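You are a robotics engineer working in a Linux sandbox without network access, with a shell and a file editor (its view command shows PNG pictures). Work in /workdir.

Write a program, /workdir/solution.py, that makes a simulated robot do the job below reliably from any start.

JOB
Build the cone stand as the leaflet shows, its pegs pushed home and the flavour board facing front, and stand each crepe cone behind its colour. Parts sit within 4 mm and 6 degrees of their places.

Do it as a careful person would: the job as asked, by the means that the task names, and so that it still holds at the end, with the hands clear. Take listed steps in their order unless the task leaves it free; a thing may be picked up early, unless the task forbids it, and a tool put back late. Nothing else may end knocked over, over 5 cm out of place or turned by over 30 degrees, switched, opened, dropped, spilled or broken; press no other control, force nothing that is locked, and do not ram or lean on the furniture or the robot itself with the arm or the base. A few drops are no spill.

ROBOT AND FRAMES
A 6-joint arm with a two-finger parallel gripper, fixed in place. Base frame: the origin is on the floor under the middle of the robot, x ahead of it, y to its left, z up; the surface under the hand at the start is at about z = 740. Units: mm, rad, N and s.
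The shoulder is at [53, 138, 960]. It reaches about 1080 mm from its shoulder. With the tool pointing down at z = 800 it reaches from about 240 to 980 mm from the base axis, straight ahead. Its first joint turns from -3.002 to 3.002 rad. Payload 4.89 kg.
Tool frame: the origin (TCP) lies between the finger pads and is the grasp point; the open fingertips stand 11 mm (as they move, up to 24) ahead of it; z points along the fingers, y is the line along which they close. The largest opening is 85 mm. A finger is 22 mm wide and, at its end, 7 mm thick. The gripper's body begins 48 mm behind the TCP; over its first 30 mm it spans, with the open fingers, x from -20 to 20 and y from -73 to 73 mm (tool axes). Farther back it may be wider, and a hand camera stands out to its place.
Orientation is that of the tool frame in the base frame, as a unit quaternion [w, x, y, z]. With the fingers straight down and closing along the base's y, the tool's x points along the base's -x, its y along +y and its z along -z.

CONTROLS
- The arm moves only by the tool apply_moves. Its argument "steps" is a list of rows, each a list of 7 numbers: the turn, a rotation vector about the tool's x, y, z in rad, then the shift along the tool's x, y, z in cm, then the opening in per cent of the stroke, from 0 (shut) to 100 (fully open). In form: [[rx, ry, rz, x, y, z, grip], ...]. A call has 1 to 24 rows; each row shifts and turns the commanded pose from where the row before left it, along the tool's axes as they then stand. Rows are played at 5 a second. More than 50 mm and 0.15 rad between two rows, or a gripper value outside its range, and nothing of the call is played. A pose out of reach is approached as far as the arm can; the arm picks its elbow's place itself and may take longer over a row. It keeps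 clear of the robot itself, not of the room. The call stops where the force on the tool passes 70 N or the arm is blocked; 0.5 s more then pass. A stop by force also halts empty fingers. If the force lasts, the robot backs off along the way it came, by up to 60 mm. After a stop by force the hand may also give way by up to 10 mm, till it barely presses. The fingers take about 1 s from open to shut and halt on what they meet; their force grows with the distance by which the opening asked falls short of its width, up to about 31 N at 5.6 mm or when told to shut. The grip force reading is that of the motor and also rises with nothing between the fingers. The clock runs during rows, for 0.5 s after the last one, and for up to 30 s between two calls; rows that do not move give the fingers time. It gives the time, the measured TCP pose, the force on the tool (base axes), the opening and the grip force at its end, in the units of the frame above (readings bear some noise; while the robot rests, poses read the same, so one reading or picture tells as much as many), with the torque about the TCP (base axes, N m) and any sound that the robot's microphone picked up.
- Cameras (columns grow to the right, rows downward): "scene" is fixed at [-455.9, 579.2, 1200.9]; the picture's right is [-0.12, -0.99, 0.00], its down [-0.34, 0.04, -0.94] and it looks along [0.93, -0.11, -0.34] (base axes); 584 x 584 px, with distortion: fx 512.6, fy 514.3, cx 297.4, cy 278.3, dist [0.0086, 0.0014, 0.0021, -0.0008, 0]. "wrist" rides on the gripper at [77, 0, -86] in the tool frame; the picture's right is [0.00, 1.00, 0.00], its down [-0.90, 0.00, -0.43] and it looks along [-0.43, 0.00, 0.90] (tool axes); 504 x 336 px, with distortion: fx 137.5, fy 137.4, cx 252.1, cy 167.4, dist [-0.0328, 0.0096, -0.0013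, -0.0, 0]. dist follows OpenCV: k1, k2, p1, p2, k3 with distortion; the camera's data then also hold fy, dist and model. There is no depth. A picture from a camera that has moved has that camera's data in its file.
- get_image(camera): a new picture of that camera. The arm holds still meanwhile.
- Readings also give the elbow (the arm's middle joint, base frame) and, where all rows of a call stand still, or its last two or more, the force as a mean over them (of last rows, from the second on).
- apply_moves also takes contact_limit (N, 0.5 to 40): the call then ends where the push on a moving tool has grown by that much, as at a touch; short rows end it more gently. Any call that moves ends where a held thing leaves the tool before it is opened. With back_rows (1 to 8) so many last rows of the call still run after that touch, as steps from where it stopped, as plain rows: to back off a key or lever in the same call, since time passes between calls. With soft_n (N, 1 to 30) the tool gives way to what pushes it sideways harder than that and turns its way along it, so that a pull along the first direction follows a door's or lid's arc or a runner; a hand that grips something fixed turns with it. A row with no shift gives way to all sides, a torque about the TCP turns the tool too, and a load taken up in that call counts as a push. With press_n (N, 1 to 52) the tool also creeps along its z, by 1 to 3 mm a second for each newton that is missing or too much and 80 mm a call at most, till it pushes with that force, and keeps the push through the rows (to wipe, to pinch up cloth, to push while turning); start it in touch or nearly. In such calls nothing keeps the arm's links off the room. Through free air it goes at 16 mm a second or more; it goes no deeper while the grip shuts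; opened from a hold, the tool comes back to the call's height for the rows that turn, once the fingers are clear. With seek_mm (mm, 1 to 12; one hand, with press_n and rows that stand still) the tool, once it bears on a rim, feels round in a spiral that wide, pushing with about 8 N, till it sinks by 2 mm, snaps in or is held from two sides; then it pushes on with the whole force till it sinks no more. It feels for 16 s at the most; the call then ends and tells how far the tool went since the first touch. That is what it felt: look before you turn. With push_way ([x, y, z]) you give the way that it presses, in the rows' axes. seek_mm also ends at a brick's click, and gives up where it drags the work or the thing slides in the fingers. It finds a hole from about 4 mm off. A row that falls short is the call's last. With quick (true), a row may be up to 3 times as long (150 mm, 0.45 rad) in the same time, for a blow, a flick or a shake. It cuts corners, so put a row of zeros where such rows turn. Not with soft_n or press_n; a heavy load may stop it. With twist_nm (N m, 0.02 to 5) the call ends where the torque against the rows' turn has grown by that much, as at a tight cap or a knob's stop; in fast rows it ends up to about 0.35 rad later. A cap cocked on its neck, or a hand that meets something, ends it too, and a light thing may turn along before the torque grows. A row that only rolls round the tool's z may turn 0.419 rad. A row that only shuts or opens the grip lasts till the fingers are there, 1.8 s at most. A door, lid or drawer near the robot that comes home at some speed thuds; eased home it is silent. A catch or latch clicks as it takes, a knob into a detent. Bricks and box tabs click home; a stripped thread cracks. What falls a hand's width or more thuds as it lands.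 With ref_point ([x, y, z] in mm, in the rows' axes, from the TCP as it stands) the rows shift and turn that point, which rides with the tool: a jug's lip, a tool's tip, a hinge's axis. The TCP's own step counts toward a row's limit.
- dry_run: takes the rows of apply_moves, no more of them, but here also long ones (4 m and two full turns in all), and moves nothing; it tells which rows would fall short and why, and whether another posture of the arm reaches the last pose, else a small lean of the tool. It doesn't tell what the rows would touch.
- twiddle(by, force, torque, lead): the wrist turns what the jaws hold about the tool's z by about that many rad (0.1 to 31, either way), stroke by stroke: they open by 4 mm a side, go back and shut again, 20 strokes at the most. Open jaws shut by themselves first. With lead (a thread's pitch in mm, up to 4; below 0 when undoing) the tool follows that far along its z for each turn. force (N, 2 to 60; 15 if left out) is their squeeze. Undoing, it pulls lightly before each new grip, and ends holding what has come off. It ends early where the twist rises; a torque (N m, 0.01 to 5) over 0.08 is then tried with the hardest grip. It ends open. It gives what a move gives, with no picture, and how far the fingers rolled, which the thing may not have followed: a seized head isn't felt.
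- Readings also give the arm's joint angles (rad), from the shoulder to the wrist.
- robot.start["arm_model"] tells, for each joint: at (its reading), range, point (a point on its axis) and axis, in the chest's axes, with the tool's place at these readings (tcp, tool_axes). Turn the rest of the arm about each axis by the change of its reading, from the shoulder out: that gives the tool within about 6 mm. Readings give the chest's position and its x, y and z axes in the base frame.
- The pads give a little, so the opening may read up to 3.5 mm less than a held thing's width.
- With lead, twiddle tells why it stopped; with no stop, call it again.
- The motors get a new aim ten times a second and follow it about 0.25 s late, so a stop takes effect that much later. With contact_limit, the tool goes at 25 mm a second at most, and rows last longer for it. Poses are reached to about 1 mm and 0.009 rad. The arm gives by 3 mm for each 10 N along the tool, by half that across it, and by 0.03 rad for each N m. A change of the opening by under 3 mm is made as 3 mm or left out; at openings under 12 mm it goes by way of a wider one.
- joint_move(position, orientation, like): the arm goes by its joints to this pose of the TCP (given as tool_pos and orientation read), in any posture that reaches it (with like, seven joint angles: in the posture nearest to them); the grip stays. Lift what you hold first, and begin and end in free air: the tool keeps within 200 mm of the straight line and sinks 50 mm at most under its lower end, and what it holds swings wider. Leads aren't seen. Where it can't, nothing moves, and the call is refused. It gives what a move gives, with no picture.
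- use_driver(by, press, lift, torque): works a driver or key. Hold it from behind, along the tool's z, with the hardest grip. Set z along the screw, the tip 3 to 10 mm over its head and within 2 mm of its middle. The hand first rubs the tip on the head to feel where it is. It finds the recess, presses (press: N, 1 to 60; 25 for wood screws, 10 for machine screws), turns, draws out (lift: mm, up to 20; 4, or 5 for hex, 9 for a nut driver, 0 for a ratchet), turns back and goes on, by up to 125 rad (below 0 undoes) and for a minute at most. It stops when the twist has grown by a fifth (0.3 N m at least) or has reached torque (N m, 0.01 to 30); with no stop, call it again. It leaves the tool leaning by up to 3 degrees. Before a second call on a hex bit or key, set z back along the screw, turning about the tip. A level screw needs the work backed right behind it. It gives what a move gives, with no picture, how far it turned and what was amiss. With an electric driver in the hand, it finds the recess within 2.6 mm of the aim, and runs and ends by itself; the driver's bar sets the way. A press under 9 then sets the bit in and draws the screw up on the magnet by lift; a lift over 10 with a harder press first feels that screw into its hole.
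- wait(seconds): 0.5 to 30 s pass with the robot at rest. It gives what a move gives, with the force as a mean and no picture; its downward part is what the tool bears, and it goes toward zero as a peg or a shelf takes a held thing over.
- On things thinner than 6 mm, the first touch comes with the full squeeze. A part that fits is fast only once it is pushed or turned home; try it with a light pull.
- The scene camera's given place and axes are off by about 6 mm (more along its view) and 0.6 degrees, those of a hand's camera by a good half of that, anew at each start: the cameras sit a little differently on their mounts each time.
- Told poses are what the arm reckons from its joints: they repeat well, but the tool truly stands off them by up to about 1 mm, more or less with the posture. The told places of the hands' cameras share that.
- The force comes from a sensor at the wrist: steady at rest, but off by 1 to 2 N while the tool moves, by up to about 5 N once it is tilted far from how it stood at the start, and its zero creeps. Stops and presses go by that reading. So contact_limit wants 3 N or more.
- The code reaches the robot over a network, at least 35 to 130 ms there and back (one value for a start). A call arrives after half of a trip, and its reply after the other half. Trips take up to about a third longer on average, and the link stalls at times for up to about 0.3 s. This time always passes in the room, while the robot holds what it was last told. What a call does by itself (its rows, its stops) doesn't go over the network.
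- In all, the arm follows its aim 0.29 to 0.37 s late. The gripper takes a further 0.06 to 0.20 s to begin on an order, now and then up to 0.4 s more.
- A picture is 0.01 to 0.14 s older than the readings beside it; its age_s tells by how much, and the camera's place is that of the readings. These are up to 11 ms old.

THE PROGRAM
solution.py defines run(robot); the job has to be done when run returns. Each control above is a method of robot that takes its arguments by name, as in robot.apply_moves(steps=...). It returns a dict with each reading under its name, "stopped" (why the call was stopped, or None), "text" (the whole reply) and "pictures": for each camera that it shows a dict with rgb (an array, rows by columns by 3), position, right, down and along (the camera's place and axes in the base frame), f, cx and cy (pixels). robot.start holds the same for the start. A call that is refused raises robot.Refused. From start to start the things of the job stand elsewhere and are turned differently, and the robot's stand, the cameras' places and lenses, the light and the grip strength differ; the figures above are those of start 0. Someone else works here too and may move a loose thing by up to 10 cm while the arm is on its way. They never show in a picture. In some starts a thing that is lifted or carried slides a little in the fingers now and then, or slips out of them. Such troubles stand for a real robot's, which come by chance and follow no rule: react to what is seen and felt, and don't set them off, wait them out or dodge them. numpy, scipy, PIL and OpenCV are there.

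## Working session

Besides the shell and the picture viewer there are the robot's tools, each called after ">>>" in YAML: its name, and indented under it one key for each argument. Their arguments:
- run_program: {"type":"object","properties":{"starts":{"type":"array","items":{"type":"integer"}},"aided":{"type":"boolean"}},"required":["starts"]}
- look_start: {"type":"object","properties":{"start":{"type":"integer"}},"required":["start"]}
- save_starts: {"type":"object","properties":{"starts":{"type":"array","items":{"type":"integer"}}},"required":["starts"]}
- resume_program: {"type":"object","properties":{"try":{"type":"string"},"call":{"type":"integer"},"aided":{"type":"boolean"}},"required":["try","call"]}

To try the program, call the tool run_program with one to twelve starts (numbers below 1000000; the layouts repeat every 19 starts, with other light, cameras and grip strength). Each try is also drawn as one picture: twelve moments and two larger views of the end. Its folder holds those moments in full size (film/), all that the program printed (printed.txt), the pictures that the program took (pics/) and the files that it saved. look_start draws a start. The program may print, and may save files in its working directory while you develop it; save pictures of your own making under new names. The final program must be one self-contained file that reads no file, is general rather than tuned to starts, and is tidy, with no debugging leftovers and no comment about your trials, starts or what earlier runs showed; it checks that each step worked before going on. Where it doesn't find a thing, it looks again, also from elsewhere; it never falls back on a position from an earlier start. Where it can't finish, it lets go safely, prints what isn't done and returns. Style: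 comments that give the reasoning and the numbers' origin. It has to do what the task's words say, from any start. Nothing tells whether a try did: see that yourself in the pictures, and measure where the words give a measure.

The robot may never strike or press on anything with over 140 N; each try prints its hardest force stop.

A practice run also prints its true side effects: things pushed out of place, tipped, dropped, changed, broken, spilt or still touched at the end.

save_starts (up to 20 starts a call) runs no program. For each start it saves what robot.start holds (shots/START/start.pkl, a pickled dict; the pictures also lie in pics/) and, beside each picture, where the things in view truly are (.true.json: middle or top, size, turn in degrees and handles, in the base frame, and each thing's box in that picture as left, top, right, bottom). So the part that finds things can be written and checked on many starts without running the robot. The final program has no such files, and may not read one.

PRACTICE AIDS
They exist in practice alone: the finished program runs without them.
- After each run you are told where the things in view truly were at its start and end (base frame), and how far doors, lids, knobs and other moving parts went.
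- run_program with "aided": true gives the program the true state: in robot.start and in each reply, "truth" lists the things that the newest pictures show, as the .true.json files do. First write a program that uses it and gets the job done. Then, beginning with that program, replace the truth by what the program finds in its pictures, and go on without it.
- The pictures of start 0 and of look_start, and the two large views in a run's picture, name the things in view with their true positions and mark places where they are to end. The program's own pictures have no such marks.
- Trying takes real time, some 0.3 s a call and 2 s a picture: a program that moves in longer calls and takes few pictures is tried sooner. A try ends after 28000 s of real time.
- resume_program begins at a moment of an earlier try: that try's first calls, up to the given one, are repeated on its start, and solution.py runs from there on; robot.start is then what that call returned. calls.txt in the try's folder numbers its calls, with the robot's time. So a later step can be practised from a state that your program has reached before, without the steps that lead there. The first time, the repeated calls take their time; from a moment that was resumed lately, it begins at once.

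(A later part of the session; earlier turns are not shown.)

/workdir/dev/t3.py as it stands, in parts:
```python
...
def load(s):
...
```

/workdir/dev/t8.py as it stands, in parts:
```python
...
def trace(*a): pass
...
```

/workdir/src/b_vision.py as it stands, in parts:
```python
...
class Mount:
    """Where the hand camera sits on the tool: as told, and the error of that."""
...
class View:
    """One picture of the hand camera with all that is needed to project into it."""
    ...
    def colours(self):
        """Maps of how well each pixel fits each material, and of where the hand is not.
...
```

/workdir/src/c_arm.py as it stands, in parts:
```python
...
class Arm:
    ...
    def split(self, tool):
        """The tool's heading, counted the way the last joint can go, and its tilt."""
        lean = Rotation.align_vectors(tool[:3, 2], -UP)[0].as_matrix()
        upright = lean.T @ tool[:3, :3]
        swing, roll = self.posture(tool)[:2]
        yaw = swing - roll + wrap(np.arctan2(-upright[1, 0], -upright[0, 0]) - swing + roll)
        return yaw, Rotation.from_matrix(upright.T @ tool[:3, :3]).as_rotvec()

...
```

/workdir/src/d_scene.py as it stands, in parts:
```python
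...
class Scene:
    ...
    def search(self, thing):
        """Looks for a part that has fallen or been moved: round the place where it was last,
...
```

View /workdir/v/a.png

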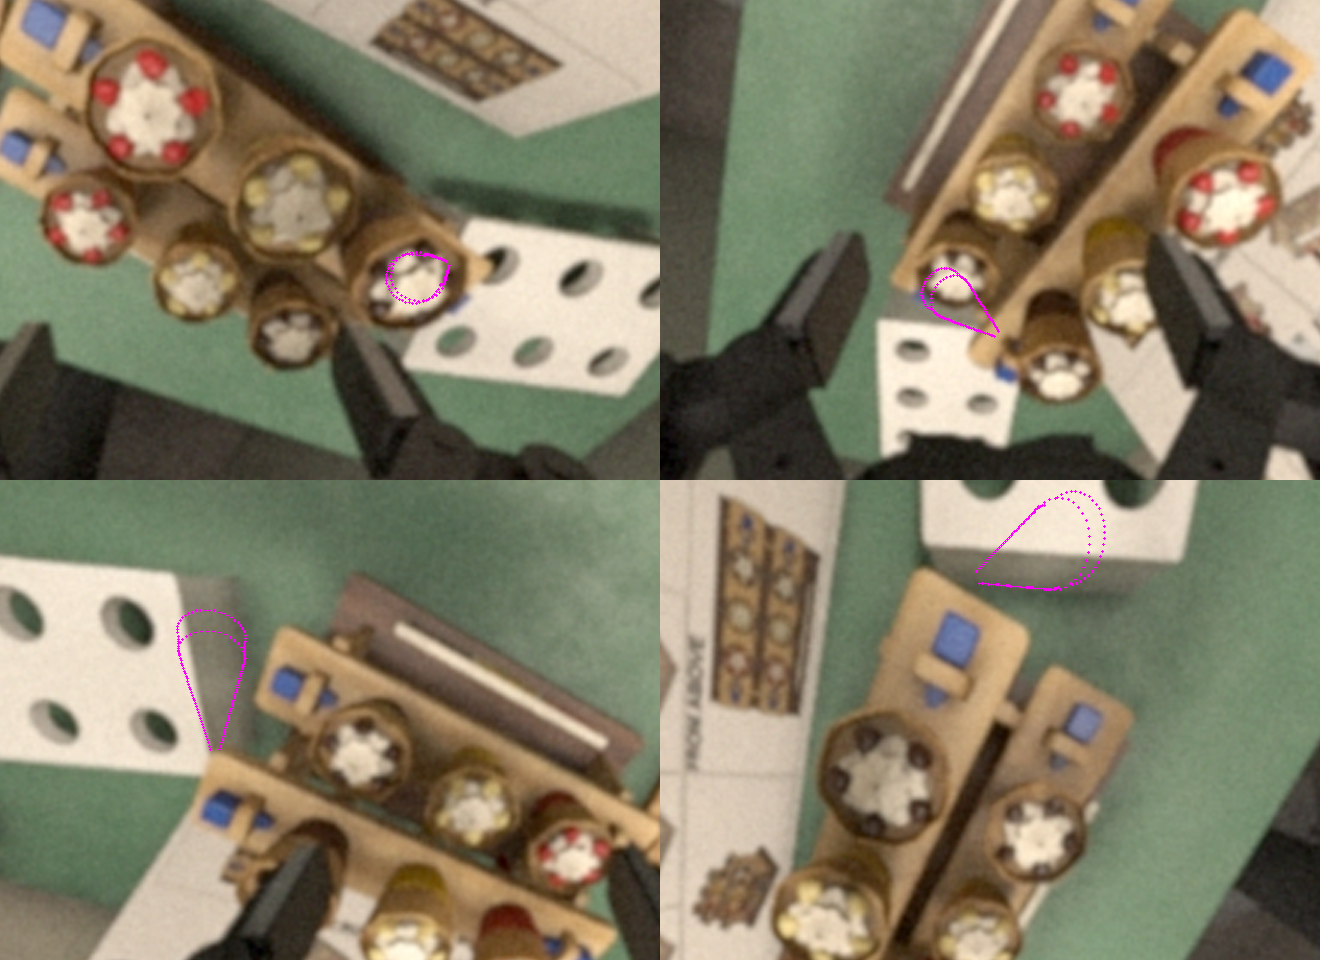

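```bash
cd /workdir && for r in runs/01[1-7]*; do echo "== $r"; [ -f $r/trace.txt ] && grep -a -n -E 'DROPPED|TROUBLE|SWUNG|UNBUILD|heard|BOARD HIGH' $r/trace.txt | cut -c1-150 | head -8; [ -f $r/trace.txt ] && python3 - $r <<'E'
import re,sys
for i,l in enumerate(open(sys.argv[1]+'/trace.txt')):
    m=re.search(r'(spot \w+|stand|held) ([\d.]+) \[([^\]]*)\]',l)
    if m:
        v=[float(x) for x in m.group(3).split()]
        if max(map(abs,v))>(5 if m.group(1)=='held' else 7): print('  ',i,l.strip()[:110])
E
done
```

```text
== runs/011_start4
== runs/012_start4
== runs/013_start1
== runs/013_start5
== runs/013_start6
== runs/013_start8
== runs/014_start6
== runs/014_start8
248:TROUBLE the cone did not go home
256:TROUBLE the cone did not go home
264:TROUBLE the cone did not go home
272:TROUBLE the cone did not go home
280:TROUBLE the cone did not go home
288:TROUBLE the cone did not go home
== runs/015_start6
183:TROUBLE the peg could not be lined up
== runs/015_start8
113:TROUBLE the peg did not enter its hole
125:TROUBLE the peg did not meet the shelf
141:TROUBLE the peg could not be lined up
156:TROUBLE the peg could not be lined up
171:TROUBLE the peg could not be lined up
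186:TROUBLE the peg could not be lined up
   126 stand 0.48 [-1.0 10.3 2.1] 0.007
== runs/016_start6
122:#45 SWUNG peg 0.67
125:TROUBLE peg the peg has swung in the fingers [319.6 503.8 893.5]
   122 held 0.67 [-0.1 0.0 6.5] [0.0 1.1 0.0] [-0.2 0.0 7.2]
   197 #79 held 0.94 [-2.4 1.0 5.4] [-0.000 0.032 0.001] [-2.4 1.0 5.3]
   200 #81 held 0.98 [-0.9 -0.1 5.2] [-0.000 0.018 0.000] [-2.9 0.7 10.7]
== runs/016_start8
   175 #65 held 0.98 [-1.0 0.0 7.8] [0.000 -0.052 -0.000] [-1.9 0.0 7.5]
== runs/017_start0
261:DROPPED cone the part slipped out of the fingers [841.3 290.4 868.8]
277:TROUBLE cone the fingers missed the cone [842.0 291.0 868.1]
289:TROUBLE cone the fingers missed the cone [841.9 291.5 868.2]
301:TROUBLE cone the fingers missed the cone [840.6 290.4 868.9]
310:TROUBLE cone no grip on the cone is within reach [877.0 272.3 923.2]
313:TROUBLE cone no grip on the cone is within reach [876.4 272.9 1014.3]
316:TROUBLE cone no grip on the cone is within reach [836.7 260.0 1104.2]
319:TROUBLE cone no grip on the cone is within reach [782.8 241.5 1193.8]
   169 #71 #72 #73 #74 stand 0.76 [15.8 -13.4 -0.1] 0.010
   179 stand 0.83 [-15.6 14.3 0.6] -0.010
   217 #93 held 0.88 [-1.3 -0.2 9.5] [0.000 -0.010 -0.000] [-1.4 -0.2 9.8]
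== runs/017_start1
105:heard heard: thud
107:DROPPED peg the part slipped out of the fingers [720.9 267.7 932.4]
119:TROUBLE peg no grip on the peg is within reach [766.1 256.0 920.6]
122:TROUBLE peg no grip on the peg is within reach [766.0 256.0 1010.8]
125:TROUBLE peg no grip on the peg is within reach [765.4 256.4 1100.3]
128:TROUBLE peg no grip on the peg is within reach [765.5 256.9 1190.5]
131:TROUBLE peg no grip on the peg is within reach [708.6 236.6 1281.0]
134:TROUBLE peg no grip on the peg is within reach [613.0 201.7 1370.3]
== runs/017_start3
38:TROUBLE cheek a cheek is missing [753.7 200.5 1099.5]
85:DROPPED shelf the part slipped out of the fingers [305.4 362.3 791.3]
189:heard heard: thud
191:DROPPED peg the part slipped out of the fingers [123.4 519.0 959.1]
   201 #108 held 0.61 [-7.4 -0.0 6.3] [0.000 -0.000 -0.000] [-7.2 0.0 5.8]
   215 #120 held 0.61 [-10.9 -0.0 9.2] [-0.000 -0.000 0.000] [-10.6 -0.0 9.1]
   243 #137 spot peg 0.80 [59.4 -18.6 0.0]
   272 #150 held 0.91 [-1.2 0.2 7.2] [-0.000 -0.002 -0.002] [-1.6 0.2 6.8]
   384 #197 held 0.90 [-1.1 0.3 5.2] [0.002 0.032 -0.002] [-0.7 0.3 5.1]
== runs/017_start4
== runs/017_start5
324:UNBUILD cone
335:TROUBLE cone no grip on the cone is within reach [710.7 372.8 901.0]
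338:TROUBLE cone no grip on the cone is within reach [710.3 373.7 991.2]
341:TROUBLE cone no grip on the cone is within reach [710.0 373.8 1080.7]
344:TROUBLE cone no grip on the cone is within reach [709.9 373.7 1171.1]
347:TROUBLE cone no grip on the cone is within reach [676.0 354.4 1261.7]
350:TROUBLE cone no grip on the cone is within reach [592.9 306.4 1351.5]
353:TROUBLE cone no grip on the cone is within reach [473.8 237.0 1441.5]
   289 #110 held 0.91 [-4.3 -0.3 11.8] [-0.009 -0.004 -0.001] [-3.9 -0.4 12.3]
```

```bash
cd /workdir && sed -n '78,100p;184,245p' runs/017_start3/trace.txt | cut -c1-190; echo; sed -n '160,182p' runs/017_start0/trace.txt | cut -c1-190; echo; sed -n '98,119p' runs/017_start1/trace.txt | cut -c1-230
```

```text
sits 0.74 [-0.293 -0.314 0.091] 0.010
== point 3 shelf call 128 t 299.80
plan shelf 2.19 0.000 [-0.0 0.0 -1.0] 0
#45 spot shelf 0.88 [-0.2 0.8 0.0]
#46 spot shelf 0.86 [-0.023 -0.011 0.000]
gripped 56.10 34.80 [0.5 -0.3 0.7]
stopped stopped in row 4: the held thing left the tool; the commanded pose is now the measured one
DROPPED shelf the part slipped out of the fingers [305.4 362.3 791.3]
#47 #48 #49 #50 stand 0.73 [-1.1 -0.9 0.5] -0.000
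sits 0.67 [-1.2 1.2 -0.4] 0.034
sits 0.67 [0.1 -0.8 0.7] 0.019
== point 4 shelf call 150 t 336.40
searching shelf [305.5 362.2 775.4]
#51 #52 #53 #54 stand 0.70 [1.3 -1.8 -0.2] 0.001
locate shelf [78.8 91.6 303.7 359.2 745.7 0.0 0.0 1.0] [75.8 91.6 303.8 359.2 747.6 0.0 0.0 1.0] [58.9 76.3 353.0 314.6 745.7 0.0 0.0 1.0]
#55 #56 #57 #58 stand 0.61 [0.2 -0.4 -0.6] 0.000
locate shelf [85.2 92.2 303.7 359.4 745.7 0.0 0.0 1.0] [80.9 92.2 303.6 359.4 745.4 -0.0 0.0 1.0] [60.8 78.5 353.1 314.5 745.7 0.0 0.0 1.0]
found [303.7 359.4 745.7] [0.0 0.0 1.0] truth (305.00 360.00 746.00) 0
plan shelf 1.56 0.000 [-0.0 0.0 -1.0] 0
#59 spot shelf 0.92 [0.127 0.116 0.000]
#60 spot shelf 0.85 [0.422 0.233 0.000]
gripped 56.10 35.20 [0.0 -0.7 1.8]
lifted 56.10 [0.7 -0.3 -1.3]
#95 spot peg 0.82 [2.0 3.5 0.0]
#96 spot peg 0.85 [-1.1 0.1 0.0]
gripped 16.00 35.30 [0.8 -0.6 0.4]
lifted 16.00 [0.9 -0.5 -0.3]
#97 held 0.67 [-0.0 0.0 0.8] [0.000 0.000 0.000] [0.0 0.0 0.7]
heard heard: thud
stopped stopped in row 4: the held thing left the tool; the commanded pose is now the measured one
DROPPED peg the part slipped out of the fingers [123.4 519.0 959.1]
== point 10 peg call 360 t 739.00
searching peg [122.4 533.9 940.0]
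#98 #99 #100 #101 locate peg [73.7 78.6 21.3 622.3 747.6 0.0 0.0 1.0] [70.0 78.0 21.5 622.9 744.8 0.0 -0.4 0.9] [67.6 78.6 21.3 622.6 746.5 0.0 -0.1 1.0]
#102 #103 #104 #105 locate peg [82.3 79.3 21.2 622.3 747.3 0.0 1.0 0.0] [81.9 78.6 21.2 622.3 747.3 0.0 1.0 0.0] [76.5 79.3 21.1 622.2 747.4 0.0 1.0 -0.1]
found [21.2 622.3 747.3] [0.0 1.0 0.0] truth (22.00 622.00 748.00) 90
plan peg 191.67 12.00 [0.8 0.0 -0.6] 80
#106 spot peg 0.92 [0.439 0.031 0.000]
#107 spot peg 0.81 [0.241 0.483 0.000]
gripped 16.70 35.70 [-0.5 -1.1 0.6]
lifted 16.70 [-0.3 -1.8 0.2]
#108 held 0.61 [-7.4 -0.0 6.3] [0.000 -0.000 -0.000] [-7.2 0.0 5.8]
#109 held 0.57 [2.2 0.0 2.6] [-0.000 -0.000 0.000] [-5.0 0.0 8.3]
poke True -12.10 [1.3 -0.3 2.0] [-0.030 -0.010 -0.010]
== point 11 peg call 396 t 820.10
searching peg [157.9 562.8 755.8]
#110 #111 #112 #113 locate peg [69.5 78.7 147.1 561.0 757.1 -1.0 -0.1 -0.0] [75.0 72.3 147.3 562.3 757.8 -1.0 0.0 0.0] [67.1 78.7 147.0 563.2 757.8 -1.0 0.0 0.0]
#114 #115 #116 #117 stand 1.00 [0.9 -5.4 0.1] 0.009
locate peg [66.0 79.7 147.1 562.9 757.8 -1.0 0.0 0.0] [65.3 79.7 147.1 562.9 758.2 -1.0 -0.0 0.0]
found [147.1 562.9 757.8] [-1.0 0.0 0.0] truth (148.00 563.00 758.00) 90
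plan peg 99.35 12.00 [0.8 0.0 -0.6] 80
#118 spot peg 0.71 [-0.395 -0.266 0.000]
#119 spot peg 0.77 [0.8 -0.2 0.0]
gripped 16.00 35.70 [-0.8 -1.4 -0.3]
lifted 16.00 [-0.4 -1.7 -0.9]
#120 held 0.61 [-10.9 -0.0 9.2] [-0.000 -0.000 0.000] [-10.6 -0.0 9.1]
#121 held 0.34 [0.000 0.000 0.000] [-0.000 0.000 -0.000] [-10.6 0.0 9.1]
poke False -10.00 [1.1 -0.3 2.6] [0.020 0.010 0.030]
== point 12 peg call 433 t 900.50
searching peg [157.4 562.4 749.0]
#122 #123 #124 #125 locate peg [74.9 76.6 142.0 563.0 750.2 0.2 0.1 1.0] [70.5 76.0 142.6 562.4 745.4 0.4 -0.0 -0.9] [60.9 83.1 149.7 562.9 757.8 -1.0 0.0 -0.2]
#126 #127 #128 #129 stand 1.00 [-0.000 -0.080 0.002] -0.005
locate peg [79.9 86.7 141.5 562.5 747.6 0.0 0.0 1.0] [79.7 85.9 141.5 562.5 747.6 0.0 0.0 1.0] [78.0 86.7 141.5 562.4 748.2 0.0 0.0 1.0]
found [141.5 562.5 747.6] [0.0 0.0 1.0] truth (143.00 563.00 748.00) 0
plan peg 6.16 0 [-0.0 0.0 -1.0] 0
#130 spot peg 0.92 [0.461 0.138 0.000]
#131 spot peg 0.86 [-0.099 0.118 0.000]
gripped 16.00 35.70 [0.7 0.2 0.5]
lifted 16.00 [0.7 0.4 -0.3]
#132 held 0.68 [0.0 0.0 0.6] [0.000 0.000 -0.000] [0.1 -0.0 0.9]
#133 held 0.76 [0.000 0.000 -0.097] [0.000 0.000 -0.000] [0.1 0.0 0.8]
stand 0.70 [-1.0 3.0 0.4] -0.003
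#134 held 0.79 [-0.000 -0.000 -0.344] [0.000 -0.000 0.000] [0.126 -0.000 0.441]
stand 0.70 [-0.043 -0.093 0.230] 0.001
poke False -15.50 [0.400 0.300 0.500] [-0.020 -0.060 0.010]
height -1.07
poke True 0.000 [0.3 1.1 0.0] [-0.070 -0.020 -0.010]
pushed [-2.2 -0.8 0.3]
#135 stand 0.63 [0.9 0.7 -0.4] 0.001
pinched 0 25.80 35.60 [0.0 0.9 0.3]
== point 13 peg call 484 t 1005.70
plan peg 6.16 0 [-0.0 0.0 -1.0] 0
#136 spot peg 0.94 [-3.1 -0.0 0.0]
#137 spot peg 0.80 [59.4 -18.6 0.0]
plan peg 6.16 0 [-0.0 0.0 -1.0] 0

#63 spot peg 0.82 [0.7 -0.3 0.0]
#64 spot peg 0.92 [-0.8 -0.3 0.0]
gripped 16.00 30.70 [-0.6 0.7 -0.4]
lifted 16.00 [-0.4 0.8 -0.9]
#65 held 0.69 [0.0 -0.0 -2.4] [0.000 -0.000 0.000] [-0.5 0.0 -2.6]
#66 held 0.75 [0.001 -0.000 -0.110] [0.000 -0.000 -0.000] [-0.5 -0.0 -2.7]
poke False -7.10 [-0.500 0.400 0.300] [-0.030 0.010 -0.010]
== point 8 peg call 297 t 540.00
searching peg [162.8 707.1 750.6]
#67 #68 #69 #70 locate peg [89.0 73.9 163.0 706.1 748.0 0.0 0.0 1.0] [82.4 79.4 174.5 706.8 758.1 -1.0 0.0 0.0] [79.5 81.2 171.0 706.6 757.4 -1.0 0.0 -0.2]
#71 #72 #73 #74 stand 0.76 [15.8 -13.4 -0.1] 0.010
locate peg [92.5 84.9 163.3 706.9 748.0 0.0 0.0 1.0] [92.5 84.1 163.3 706.9 748.0 0.0 0.0 1.0] [89.6 84.9 163.3 706.9 748.0 0.0 0.0 1.0]
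found [163.3 706.9 748.0] [0.0 0.0 1.0] truth (164.00 707.00 748.00) 0
plan peg 6.16 0 [-0.0 0.0 -1.0] 0
#75 spot peg 0.95 [-0.048 0.389 0.000]
#76 spot peg 0.92 [-0.2 -0.5 0.0]
gripped 16.00 30.40 [-0.200 0.500 -0.400]
lifted 16.00 [-0.5 0.5 -1.1]
#77 held 0.79 [0.001 0.000 0.264] [-0.000 0.000 -0.000] [0.444 0.000 -0.398]
#78 held 0.78 [-0.0 -0.0 -0.6] [0.000 0.000 -0.000] [0.4 -0.0 -1.0]
stand 0.83 [-15.6 14.3 0.6] -0.010
#79 held 0.75 [0.000 0.000 0.104] [-0.000 0.000 -0.000] [0.4 0.0 -0.9]
stand 0.83 [0.047 -0.367 -0.355] 0.002

== point 4 peg call 134 t 242.30
plan peg 8.69 0 [-0.0 0.0 -1.0] 0
#35 spot peg 0.95 [0.4 2.1 0.0]
#36 spot peg 0.81 [0.001 -0.205 0.000]
gripped 15.80 34.80 [-0.6 0.1 -0.2]
lifted 15.80 [-1.1 0.7 -1.5]
#37 held 0.47 [-0.000 0.000 0.000] [-0.000 0.000 0.000] [0.7 0.0 0.3]
heard heard: thud
stopped stopped in row 12: the held thing left the tool; the commanded pose is now the measured one
DROPPED peg the part slipped out of the fingers [720.9 267.7 932.4]
#38 #39 #40 #41 stand 0.80 [-0.339 0.110 -0.242] 0.002
sits 0.80 [0.246 0.197 0.098] 0.004
sits 0.86 [-0.089 0.064 0.306] 0.002
== point 5 peg call 158 t 282.30
searching peg [721.8 281.8 913.6]
#42 #43 #44 #45 stand 0.80 [0.065 0.260 0.230] 0.000
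locate peg [83.4 68.5 742.3 286.2 758.6 -1.0 0.0 0.0] [77.7 72.5 741.4 286.7 760.5 -1.0 -0.0 -0.1] [79.8 69.9 742.0 286.9 758.6 -1.0 0.0 0.0]
#46 #47 #48 #49 stand 0.77 [-0.295 -0.137 -0.228] 0.001
locate peg [86.9 68.3 742.5 286.7 759.7 -1.0 -0.1 -0.0] [86.2 68.3 742.3 287.2 758.6 -1.0 0.0 0.0] [86.0 68.3 742.4 287.2 758.6 -1.0 0.0 0.0]
found [742.5 286.7 759.7] [-1.0 -0.1 -0.0] truth (742.00 297.00 748.00) 0
plan peg inf None None 80
TROUBLE peg no grip on the peg is within reach [766.1 256.0 920.6]
```

>>> save_starts:
  starts: [100,101,102,103,104,105,106,107,108,109,110,111,112,113,114,115,116,117,118,119]

```text
shots/100: start.pkl, pics/000_scene.true.json, pics/000_wrist.true.json
shots/101: start.pkl, pics/000_scene.true.json, pics/000_wrist.true.json
shots/102: start.pkl, pics/000_scene.true.json, pics/000_wrist.true.json
shots/103: start.pkl, pics/000_scene.true.json, pics/000_wrist.true.json
shots/104: start.pkl, pics/000_scene.true.json, pics/000_wrist.true.json
shots/105: start.pkl, pics/000_scene.true.json, pics/000_wrist.true.json
shots/106: start.pkl, pics/000_scene.true.json, pics/000_wrist.true.json
shots/107: start.pkl, pics/000_scene.true.json, pics/000_wrist.true.json
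shots/108: start.pkl, pics/000_scene.true.json, pics/000_wrist.true.json
shots/109: start.pkl, pics/000_scene.true.json, pics/000_wrist.true.json
shots/110: start.pkl, pics/000_scene.true.json, pics/000_wrist.true.json
shots/111: start.pkl, pics/000_scene.true.json, pics/000_wrist.true.json
shots/112: start.pkl, pics/000_scene.true.json, pics/000_wrist.true.json
shots/113: start.pkl, pics/000_scene.true.json, pics/000_wrist.true.json
shots/114: start.pkl, pics/000_scene.true.json, pics/000_wrist.true.json
shots/115: start.pkl, pics/000_scene.true.json, pics/000_wrist.true.json
shots/116: start.pkl, pics/000_scene.true.json, pics/000_wrist.true.json
shots/117: start.pkl, pics/000_scene.true.json, pics/000_wrist.true.json
shots/118: start.pkl, pics/000_scene.true.json, pics/000_wrist.true.json
shots/119: start.pkl, pics/000_scene.true.json, pics/000_wrist.true.json
```

```bash
cd /workdir && cat > dev/q.py <<'E'
exec(open('/workdir/dev/lib.py').read())
import os
rows=[]
for n in sorted(map(int,os.listdir('/workdir/shots'))):
    s=pickle.load(open(f'/workdir/shots/{n}/start.pkl','rb')); p=s['pictures']['wrist']; im=np.float32(p['rgb'])
    m=Mount(); v=View(p,s,m); c=v.colours(); g=cv2.erode(np.uint8((c['green']>.9)&(c['free']>.9)),np.ones((7,7)))>0
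    grey=im.mean(2); hp=grey-cv2.GaussianBlur(grey,(0,0),1.5)
    def G(s):
        b=cv2.GaussianBlur(grey,(0,0),s); return np.hypot(cv2.Sobel(b,5,1,0,ksize=1),cv2.Sobel(b,5,0,1,ksize=1))/2
    a,b=G(.5),G(2.); k=(b>np.percentile(b,99))&(a>=cv2.dilate(a,np.ones((3,3)))*.9)
    r=np.median(a[k]/b[k]); blur=np.sqrt(max((4-r*r*.25)/(r*r-1),0))
    print(n,n%19,'blur %.2f grain %.1f'%(blur,hp[g].std()),'table',np.median(im[g],0),'sat %.2f'%(im.max(2)>252).mean(),'f %.0f'%p['f'])
E
python3 dev/q.py
```

```text
0 0 blur 0.64 grain 1.6 table [133. 165. 125.] sat 0.03 f 138
1 1 blur 0.70 grain 1.3 table [109. 140. 109.] sat 0.00 f 138
2 2 blur 0.74 grain 0.9 table [116. 145. 109.] sat 0.00 f 138
3 3 blur 1.06 grain 2.2 table [143. 171. 131.] sat 0.01 f 138
4 4 blur 0.52 grain 2.0 table [ 93. 119.  90.] sat 0.00 f 138
5 5 blur 1.10 grain 2.0 table [101. 128.  95.] sat 0.00 f 138
6 6 blur 0.79 grain 2.0 table [78. 98. 72.] sat 0.00 f 138
7 7 blur 0.72 grain 1.8 table [111. 134. 102.] sat 0.00 f 138
8 8 blur 0.50 grain 2.4 table [154. 184. 142.] sat 0.03 f 138
9 9 blur 0.73 grain 1.1 table [129. 168. 132.] sat 0.01 f 138
10 10 blur 0.74 grain 1.6 table [125. 161. 126.] sat 0.03 f 138
11 11 blur 1.11 grain 1.2 table [109. 132. 100.] sat 0.00 f 138
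12 12 blur 0.49 grain 1.4 table [103. 127.  93.] sat 0.00 f 138
13 13 blur 0.56 grain 1.6 table [143. 165. 127.] sat 0.10 f 138
14 14 blur 1.17 grain 1.2 table [111. 138. 105.] sat 0.01 f 138
15 15 blur 0.77 grain 1.8 table [126. 158. 128.] sat 0.07 f 138
16 16 blur 0.58 grain 2.1 table [123. 141. 104.] sat 0.00 f 138
17 17 blur 0.66 grain 2.4 table [148. 186. 144.] sat 0.01 f 138
18 18 blur 0.53 grain 1.6 table [118. 146. 105.] sat 0.00 f 138
100 5 blur 0.61 grain 2.2 table [160. 201. 163.] sat 0.02 f 138
101 6 blur 0.55 grain 1.8 table [ 93. 121.  95.] sat 0.00 f 138
102 7 blur 0.74 grain 1.4 table [ 98. 130. 103.] sat 0.00 f 138
103 8 blur 0.75 grain 1.2 table [137. 162. 123.] sat 0.00 f 138
104 9 blur 0.56 grain 1.6 table [106. 130.  96.] sat 0.00 f 138
105 10 blur 0.96 grain 1.0 table [114. 142. 103.] sat 0.00 f 138
106 11 blur 0.82 grain 1.0 table [108. 135.  96.] sat 0.00 f 138
107 12 blur 0.67 grain 1.3 table [129. 157. 120.] sat 0.02 f 138
108 13 blur 0.91 grain 1.6 table [125. 153. 120.] sat 0.01 f 138
109 14 blur 0.70 grain 2.2 table [101. 133. 104.] sat 0.00 f 138
110 15 blur 0.76 grain 2.4 table [101. 136. 112.] sat 0.00 f 138
111 16 blur 0.66 grain 1.9 table [119. 148. 110.] sat 0.01 f 138
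112 17 blur 0.73 grain 1.2 table [106. 144. 119.] sat 0.00 f 138
113 18 blur 1.01 grain 1.4 table [115. 155. 116.] sat 0.00 f 138
114 0 blur 0.83 grain 1.7 table [119. 149. 118.] sat 0.00 f 138
115 1 blur 0.83 grain 0.8 table [109. 144. 108.] sat 0.00 f 138
116 2 blur 0.97 grain 2.2 table [122. 150. 108.] sat 0.01 f 138
117 3 blur 0.73 grain 2.0 table [ 94. 118.  87.] sat 0.00 f 138
118 4 blur 1.11 grain 2.0 table [ 99. 132. 107.] sat 0.00 f 138
119 5 blur 0.77 grain 1.8 table [107. 133.  97.] sat 0.00 f 138
```

```bash
cd /workdir && cat build.sh && wc -l src/*.py dev/*.py && cat src/a_geometry.py
```

```text
#!/bin/sh
# build.sh [dev files...]: concatenates the sources into solution.py
cd /workdir && cat src/*.py "$@" > solution.py && python3 -m py_compile solution.py && rm -rf __pycache__ && wc -l solution.py
   386 src/a_geometry.py
   490 src/b_vision.py
   160 src/c_arm.py
   385 src/d_scene.py
   199 src/e_plan.py
   455 src/f_job.py
   100 dev/ba.py
    35 dev/base.py
    64 dev/ex1.py
    83 dev/ex2.py
    52 dev/ex3.py
    37 dev/ex4.py
    29 dev/ex5.py
    26 dev/ex6.py
    24 dev/ex7.py
    24 dev/ex8.py
    36 dev/ex9.py
    84 dev/hook.py
    56 dev/lib.py
    64 dev/m1.py
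    27 dev/m2.py
    15 dev/m3.py
    28 dev/m4.py
    31 dev/m5.py
    12 dev/q.py
    11 dev/rect.py
     5 dev/res.py
     2 dev/show.py
     2 dev/state.py
     3 dev/sub.py
    21 dev/t1.py
    16 dev/t2.py
    26 dev/t3.py
    18 dev/t4.py
    10 dev/t5.py
    16 dev/t6.py
     6 dev/t7.py
    17 dev/t8.py
     7 dev/t9.py
     7 dev/zoom.py
  3069 total
"""Builds the cone stand in the leaflet's order and fills it with the crepe cones.

Every part is found by its colours in the hand camera and then measured by fitting the edges
of its shape. Each part is measured again just before it is gripped, in the fingers, and
after it is let go. All places of the stand are reckoned from the plinth, whose board groove
marks the front. Units: mm, rad, N. Poses are 4 x 4 matrices.
"""
import itertools

import cv2
import numpy as np
from scipy.ndimage import gaussian_filter1d
from scipy.optimize import linear_sum_assignment
from scipy.spatial import KDTree
from scipy.spatial.distance import cdist
from scipy.spatial.transform import Rotation

X, Y, UP = np.eye(3)


class Trouble(Exception):
    """A step has gone wrong in a way that calls for another attempt, or for stopping."""


class Dropped(Trouble):
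    """The part has slipped out of the fingers."""


# ------------------------------------------------------------------------------------ poses

def pose(place=(0, 0, 0), turn=(0, 0, 0)):
    """The pose with this origin and this rotation vector."""
    m = np.eye(4)
    m[:3, :3] = Rotation.from_rotvec(np.array(turn, float)).as_matrix()
    m[:3, 3] = place
    return m


def level(place, yaw=0.):
    return pose(place, (0, 0, yaw))


def inv(m):
    return np.linalg.inv(m)


def put(m, points):
    return np.asarray(points, float) @ m[:3, :3].T + m[:3, 3]


def shifted(m, by):
    """The pose moved along the base's axes."""
    return pose(by) @ m


def turn_of(m):
    return Rotation.from_matrix(m[:3, :3]).as_rotvec()


def yaw_of(m):
    return np.arctan2(m[1, 0], m[0, 0])


def lean_of(m):
    return np.arccos(np.clip(m[2, 2], -1, 1))


def wrap(angle):
    return (angle + np.pi) % (2 * np.pi) - np.pi


def heading(yaw):
    return np.array([np.cos(yaw), np.sin(yaw), 0.])


def norm(v, axis=None):
    return np.linalg.norm(v, axis=axis)


def turned(m, count):
    """The pose, turned about its own z in so many even steps."""
    return [m @ level(0, 2 * np.pi * i / count) for i in range(count)]


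def blend(poses):
    """The mean of poses that lie close together."""
    return pose(np.mean([m[:3, 3] for m in poses], 0),
                Rotation.from_matrix([m[:3, :3] for m in poses]).mean().as_rotvec())


# ----------------------------------------------------------------------------------- shapes

def oblong(x, y, length, width, cut=0.):
    """The outline of a rectangle round (x, y), with its corners cut off if asked."""
    a, b = length / 2, width / 2
    if cut:
        half = [(a - cut, -b), (a, cut - b), (a, b - cut), (a - cut, b)]
    else:
        half = [(a, -b), (a, b)]
    return np.vstack([half, -np.array(half)]) + (x, y)


def circle(x, y, radius, n=24):
    t = np.arange(n) * 2 * np.pi / n
    return np.c_[x + radius * np.cos(t), y + radius * np.sin(t)]


def spread(length, step):
    """Fractions along an edge, about a step apart and clear of its rounded ends."""
    n = max(1, int((length - 2) / step))
    return .5 + (np.arange(n) - (n - 1) / 2) * step / length


# Stands an outline drawn in (y, z) upright, with its thickness along x.
UPRIGHT = np.array([[0., 0, 1, 0], [1, 0, 0, 0], [0, 1, 0, 0], [0, 0, 0, 1]])


class Prism:
    """An outline with holes, drawn out from one height to another."""
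    CELLS = 4  # per mm, in the raster that tells what is solid

    def __init__(self, loops, low, high, frame=np.eye(4), top_only=False):
        self.loops = [np.array(loop, float) for loop in loops]
        self.frame, self.top_only = frame, top_only
        self.low = np.r_[self.loops[0].min(0), low]
        self.high = np.r_[self.loops[0].max(0), high]
        size = np.ceil((self.high - self.low)[:2] * self.CELLS).astype(int) + 2
        self.raster = np.zeros(size[::-1], np.uint8)
        for i, loop in enumerate(self.loops):
            corners = np.round((loop - self.low[:2]) * self.CELLS).astype(np.int32)
            cv2.fillPoly(self.raster, [corners], int(i == 0))

    def hides(self, points, eye):
        """Which of the points lie behind the prism as seen from the eye."""
        back = inv(self.frame)
        start = put(back, points)
        ray = put(back, eye) - start
        ray[abs(ray) < 1e-9] = 1e-9
        t0, t1 = (self.low - start) / ray, (self.high - start) / ray
        enter = np.maximum(np.minimum(t0, t1).max(1), 0)
        leave = np.minimum(np.maximum(t0, t1).min(1), 1)
        hit = enter < leave
        t = enter[hit, None] + (leave - enter)[hit, None] * np.linspace(.01, .99, 24)
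        at = start[hit, None, :2] + t[..., None] * ray[hit, None, :2] - self.low[:2]
        cell = np.round(at * self.CELLS).astype(int)
        hit[hit] = self.raster[cell[..., 1], cell[..., 0]].any(1)
        return hit

    def edges(self, step):
        """Points on the edges, each with the edge's direction and a way out of the solid."""
        rows = []
        low, high = self.low[2], self.high[2]
        for k, loop in enumerate(self.loops):
            side = np.roll(loop, -1, 0) - loop
            length = norm(side, 1)
            along = side / length[:, None]
            sense = np.sign(np.sum(loop[:, 0] * side[:, 1] - loop[:, 1] * side[:, 0]))
            out = (-sense if k else sense) * np.c_[along[:, 1], -along[:, 0]]
            for i, corner in enumerate(loop):
                for z, up in ((high, 1),) if self.top_only else ((high, 1), (low, -1)):
                    if length[i] > 2.5:
                        rows += [[*(corner + f * side[i]), z, *along[i], 0, *out[i], up]
                                 for f in spread(length[i], step)]
                # Short edges get their points closer, as they alone fix a plate seen edge-on.
                if k == 0 and not self.top_only and out[i] @ out[i - 1] < .8:
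                    rows += [[*corner, low + f * (high - low), 0, 0, 1, *(out[i] + out[i - 1]), 0]
                             for f in spread(high - low, min(step, (high - low) / 12))]
        rows = np.array(rows).reshape(-1, 3, 3) @ self.frame[:3, :3].T
        rows[:, 0] += self.frame[:3, 3]
        return rows

    def face(self):
        """Points 4 mm apart on the upper end face."""
        cells = np.argwhere(self.raster[::4 * self.CELLS, ::4 * self.CELLS])[:, ::-1]
        return put(self.frame, np.c_[4 * cells + self.low[:2], np.full(len(cells), self.high[2])])


class Shape:
    """A part made of prisms. Its origin is the middle of its underside."""
    rough = 1.

    def __init__(self, *prisms, step=3.):
        self.prisms = prisms
        if step:
            self.rows = np.vstack([p.edges(step) for p in prisms])
            self.skin = np.vstack([self.rows[:, 0]] + [p.face() for p in prisms])
            self.middle = (self.skin.min(0) + self.skin.max(0)) / 2

    def edges(self, eye):
        return self.rows

    def hides(self, points, eye):
        return np.any([p.hides(points, eye) for p in self.prisms], 0)


class ConeShape:
    """A crepe cone, with its origin at its tip. Its outline depends on where the eye is."""
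    RIM, SLEEVE, TOP = 129., 104., 139.
    rough = 2.  # its rim waves by 2 mm, so edges are matched twice as loosely

    def __init__(self):
        self.skin = np.vstack([self.ring(z, 36, 0)[:, 0] for z in np.arange(self.RIM, 0, -8)]
                              + [np.c_[circle(0, 0, r), np.full(24, z)]
                                 for r, z in ((19, self.RIM + 6), (8, self.TOP))])
        self.middle = self.TOP / 2 * UP

    def radius(self, z):
        return np.interp(z, [0, self.SLEEVE, self.RIM], [2, 23.8, 25.2])

    def ring(self, z, n, up):
        out = np.c_[circle(0, 0, 1, n), np.zeros(n)]
        return np.stack([out * self.radius(z) + z * UP, np.cross(UP, out), out + up * UP], 1)

    def edges(self, eye):
        rows = [self.ring(self.RIM, 48, 1), self.ring(self.SLEEVE, 36, 0)]
        slope = .21
        z = np.arange(4, self.RIM - 4, 3.)
        # The line of sight grazes the flank where the flank's normal is square to it.
        grazing = (self.radius(0) + slope * eye[2]) / max(norm(eye[:2]), 1e-6)
        if abs(grazing) < .9:
            for side in (-1, 1):
                out = heading(np.arctan2(eye[1], eye[0]) + side * np.arccos(grazing))
                at = self.radius(z)[:, None] * out + z[:, None] * UP
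                rows.append(np.stack(np.broadcast_arrays(at, UP + slope * out, 2 * out), 1))
        return np.vstack(rows)

    def hides(self, points, eye):
        ray = eye - points
        ray /= norm(ray, 1)[:, None]
        nearest = -(points[:, :2] * ray[:, :2]).sum(1) / ((ray[:, :2] ** 2).sum(1) + 1e-9)
        at_rim = (self.RIM - 1 - points[:, 2]) / np.where(abs(ray[:, 2]) < 1e-6, 1e-6, ray[:, 2])
        t = np.c_[at_rim, nearest[:, None] + np.linspace(-30, 30, 13)].clip(1, None)
        at = points[:, None] + t[..., None] * ray[:, None]
        inside = (at[..., 2] > 0) & (at[..., 2] < self.RIM)
        return (inside & (norm(at[..., :2], 2) < self.radius(at[..., 2]) - .3)).any(1)


# The kit's measures, from close pictures of its parts. In the plinth's frame x runs to the
# right and y to the back, as seen from the stand's front.
PLINTH_TOP = 26.
GROOVE_DEPTH = 18.
CHEEK_X, CHEEK_Y, BOARD_Y = 112., 10., -76.
TENON_Y, TENON_HEIGHT = 37., 30.
SHOULDERS = (92., 132.)  # front and back, over the cheek's foot
SHELF_THICK = 12.
HOLE_PITCH = 68.
PEG_HEAD = (2.5, 18.5)  # its span along the peg's x; the shank points to -x
BOARD_HEIGHT = 58.


def cheek_outline():
    """The stepped outline of a cheek and the two peg holes in its tenons."""
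    outline, holes = [(-70, 0), (70, 0)], []
    for y, z in ((TENON_Y, SHOULDERS[1]), (-TENON_Y, SHOULDERS[0])):
        top = z + TENON_HEIGHT
        outline += [(69.7 if y > 0 else 0, z), (y + 12.9, z), (y + 12.9, top - 3.2),
                    (y + 9.7, top), (y - 9.7, top), (y - 12.9, top - 3.2), (y - 12.9, z),
                    (0 if y > 0 else -69.7, z)]
        holes.append(oblong(y, z + 16.7, 11.5, 11.2))
    return [outline] + holes


PLINTH = Shape(Prism([oblong(0, 0, 280, 180), oblong(0, BOARD_Y, 180.9, 8.6)]
                     + [oblong(x, CHEEK_Y, 9.1, 139.9) for x in (-CHEEK_X, CHEEK_X)],
                     0, PLINTH_TOP, top_only=True), step=4.)
CHEEK = Shape(Prism(cheek_outline(), -4.3, 4.3, UPRIGHT), step=5.)
SHELF = Shape(Prism([oblong(0, 0, 290, 55.9, 3)]
                    + [oblong(x, 0, 10.2, 27.4) for x in (-CHEEK_X, CHEEK_X)]
                    + [circle(x, 0, 18.2) for x in (-HOLE_PITCH, 0, HOLE_PITCH)],
                    0, SHELF_THICK))
PEG = Shape(Prism([oblong(10.5, 0, 15.4, 15.2)], 0, 15.9),
            Prism([[(2.8, -4.9), (2.8, 4.9), (-13.5, 4.9), (-18, 2.6), (-18, -2.6), (-13.5, -4.9)]],
                  0, 7.2), step=1.5)
BOARD = Shape(Prism([oblong(0, 0, 180, 8)], 0, BOARD_HEIGHT))
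CONE = ConeShape()
RACK = Shape(Prism([oblong(0, 0, 96, 160)], 0, 20))
HOLDER = Shape(Prism([oblong(0, 0, 120, 40)], 0, 20))
TRAY = Shape(Prism([oblong(0, 0, 230, 150)], 0, 70))
LEAFLET = Shape(Prism([oblong(0, 150, 420, 300)], -2, 0, pose(turn=(1.06, 0, 0))), step=8.)


def lying(shape, about=X, angle=0.):
    """The pose of a part that is turned so, and rests on z = 0 with its middle over the origin."""
    at = pose(turn=angle * about)
    return shifted(at, (*-put(at, shape.middle)[:2], -put(at, shape.skin)[:, 2].min()))


QUARTER = np.pi / 2
RESTS = {  # the ways in which each kind of part stays on a table
    "cheek": [lying(CHEEK, Y, a) for a in (QUARTER, -QUARTER)],
    "shelf": [lying(SHELF)],
    "peg": [lying(PEG), lying(PEG, Y, QUARTER)]
    + [lying(PEG, X, a) for a in (QUARTER, -QUARTER, np.pi)],
    "board": [lying(BOARD)] + [lying(BOARD, about, a) for about in (X, Y)
                               for a in (QUARTER, -QUARTER)] + [lying(BOARD, X, np.pi)],
    "cone": [lying(CONE, Y, QUARTER - .2)]}


def tip_reach(opening):
    """How far the fingertips stand ahead of the TCP: they swing on links of 57.5 mm, which
    gives the stated 11 mm when open and 24 mm when shut."""
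    return np.sqrt(57.5 ** 2 - (opening / 2 - 5.7) ** 2) - 33


def hand_shape(opening):
    """The gripper in the tool's frame, grown by about 2 mm, to mask it in pictures."""
    half, tip = opening / 2, tip_reach(opening)
    prisms = [Prism([[(-45, -150), (45, -150), (45, -80), (22, -52), (-22, -52), (-45, -80)]],
                    -23, 23, UPRIGHT)]
    for side in (-1, 1):
        pad = [(half + 1, tip + 2), (half + 16, tip + 2), (half + 16, tip - 40),
               (half + 1, tip - 40)]
        links = [(half - 1, tip - 36), (half + 35, tip - 43), (75, -90), (0, -90), (3, -75)]
        prisms += [Prism([np.array(pad) * (side, 1)], -13, 13, UPRIGHT),
                   Prism([np.array(links) * (side, 1)], -21, 21, UPRIGHT)]
    return Shape(*prisms, step=None)


def hand_boxes(width, opening):
    """The room that the hand takes up between two openings, as boxes in the tool's frame that
    are mirrored in y: x from, x to, y from, y to, z from, z to."""
    inner, half, tip = width / 2, opening / 2, tip_reach(width)
    return np.array([(-11, 11, inner, half + 8, tip - 6, tip),  # fingertip
                     (-11.5, 11.5, inner, half + 14, tip - 38, tip - 6),  # finger
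                     (-18, 18, half, half + 32, tip - 55, tip - 38),  # its links
                     (-18, 18, 0, min(half + 45, 73), tip - 70, tip - 55),
                     (-20, 20, 0, 73, -103, tip - 70),
                     (-40, 40, 0, 40, -250, -103),  # body
                     (-58, -20, 0, 20, -122, -80),  # box on its back
                     (40, 104, 0, 16, -130, -84)])  # camera


def box_gaps(boxes, tool, points, floor):
    """How far each of the hand's boxes is from the points and from the floor's height."""
    low, high = boxes[:, ::2], boxes[:, 1::2]
    at = put(inv(tool), points)
    at = at[at[:, 2] < 35]
    at[:, 1] = abs(at[:, 1])
    beyond = np.maximum(low - at[:, None], at[:, None] - high)
    gaps = (norm(beyond.clip(0), 2) + beyond.max(2).clip(None, 0)).min(0, initial=99)
    rise = np.array([tool[2, 0], -abs(tool[2, 1]), tool[2, 2]])
    return np.minimum(gaps, tool[2, 3] + np.minimum(low * rise, high * rise).sum(1) - floor)


def hand_points(opening):
    """Points all through the hand, its corners among them, in the tool's frame."""
    half = np.array([point for box in hand_boxes(opening, opening) for point in itertools.product(
        *np.linspace(box[::2], box[1::2], 3).T)])
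    return np.vstack([half, half * (1, -1, 1)])


class Thing:
    """A part with the pose at which it was last seen, and how deep it stands in a holder."""

    def __init__(self, name, shape, at, sunk=0.):
        self.name, self.shape, self.at, self.sunk = name, shape, at, sunk
        self.known = True  # false while its pose is only a guess
        self.colour = None  # of a cone; of the board, its three colours from left to right
        self.step = None  # of the leaflet, once it is built in

    @property
    def place(self):
        return self.at[:3, 3]

    @property
    def middle(self):
        return put(self.at, self.shape.middle)

    @property
    def skin(self):
        return put(self.at, self.shape.skin)

    def copy(self, at=None):
        return Thing(self.name, self.shape, self.at if at is None else at, self.sunk)

    def alike(self, at=None):
        """The poses in which it looks and serves the same as in this one."""
        at = self.at if at is None else at
        return turned(at, {"shelf": 2, "cone": 24}.get(self.name, 1))

    def offset(self, at):
        """How far it is shifted and turned from a pose."""
        shift = self.middle - put(at, self.shape.middle)
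        if self.name == "cone":
            return shift, lean_of(inv(at) @ self.at)
        return shift, min(norm(turn_of(inv(at) @ m)) for m in self.alike())
```

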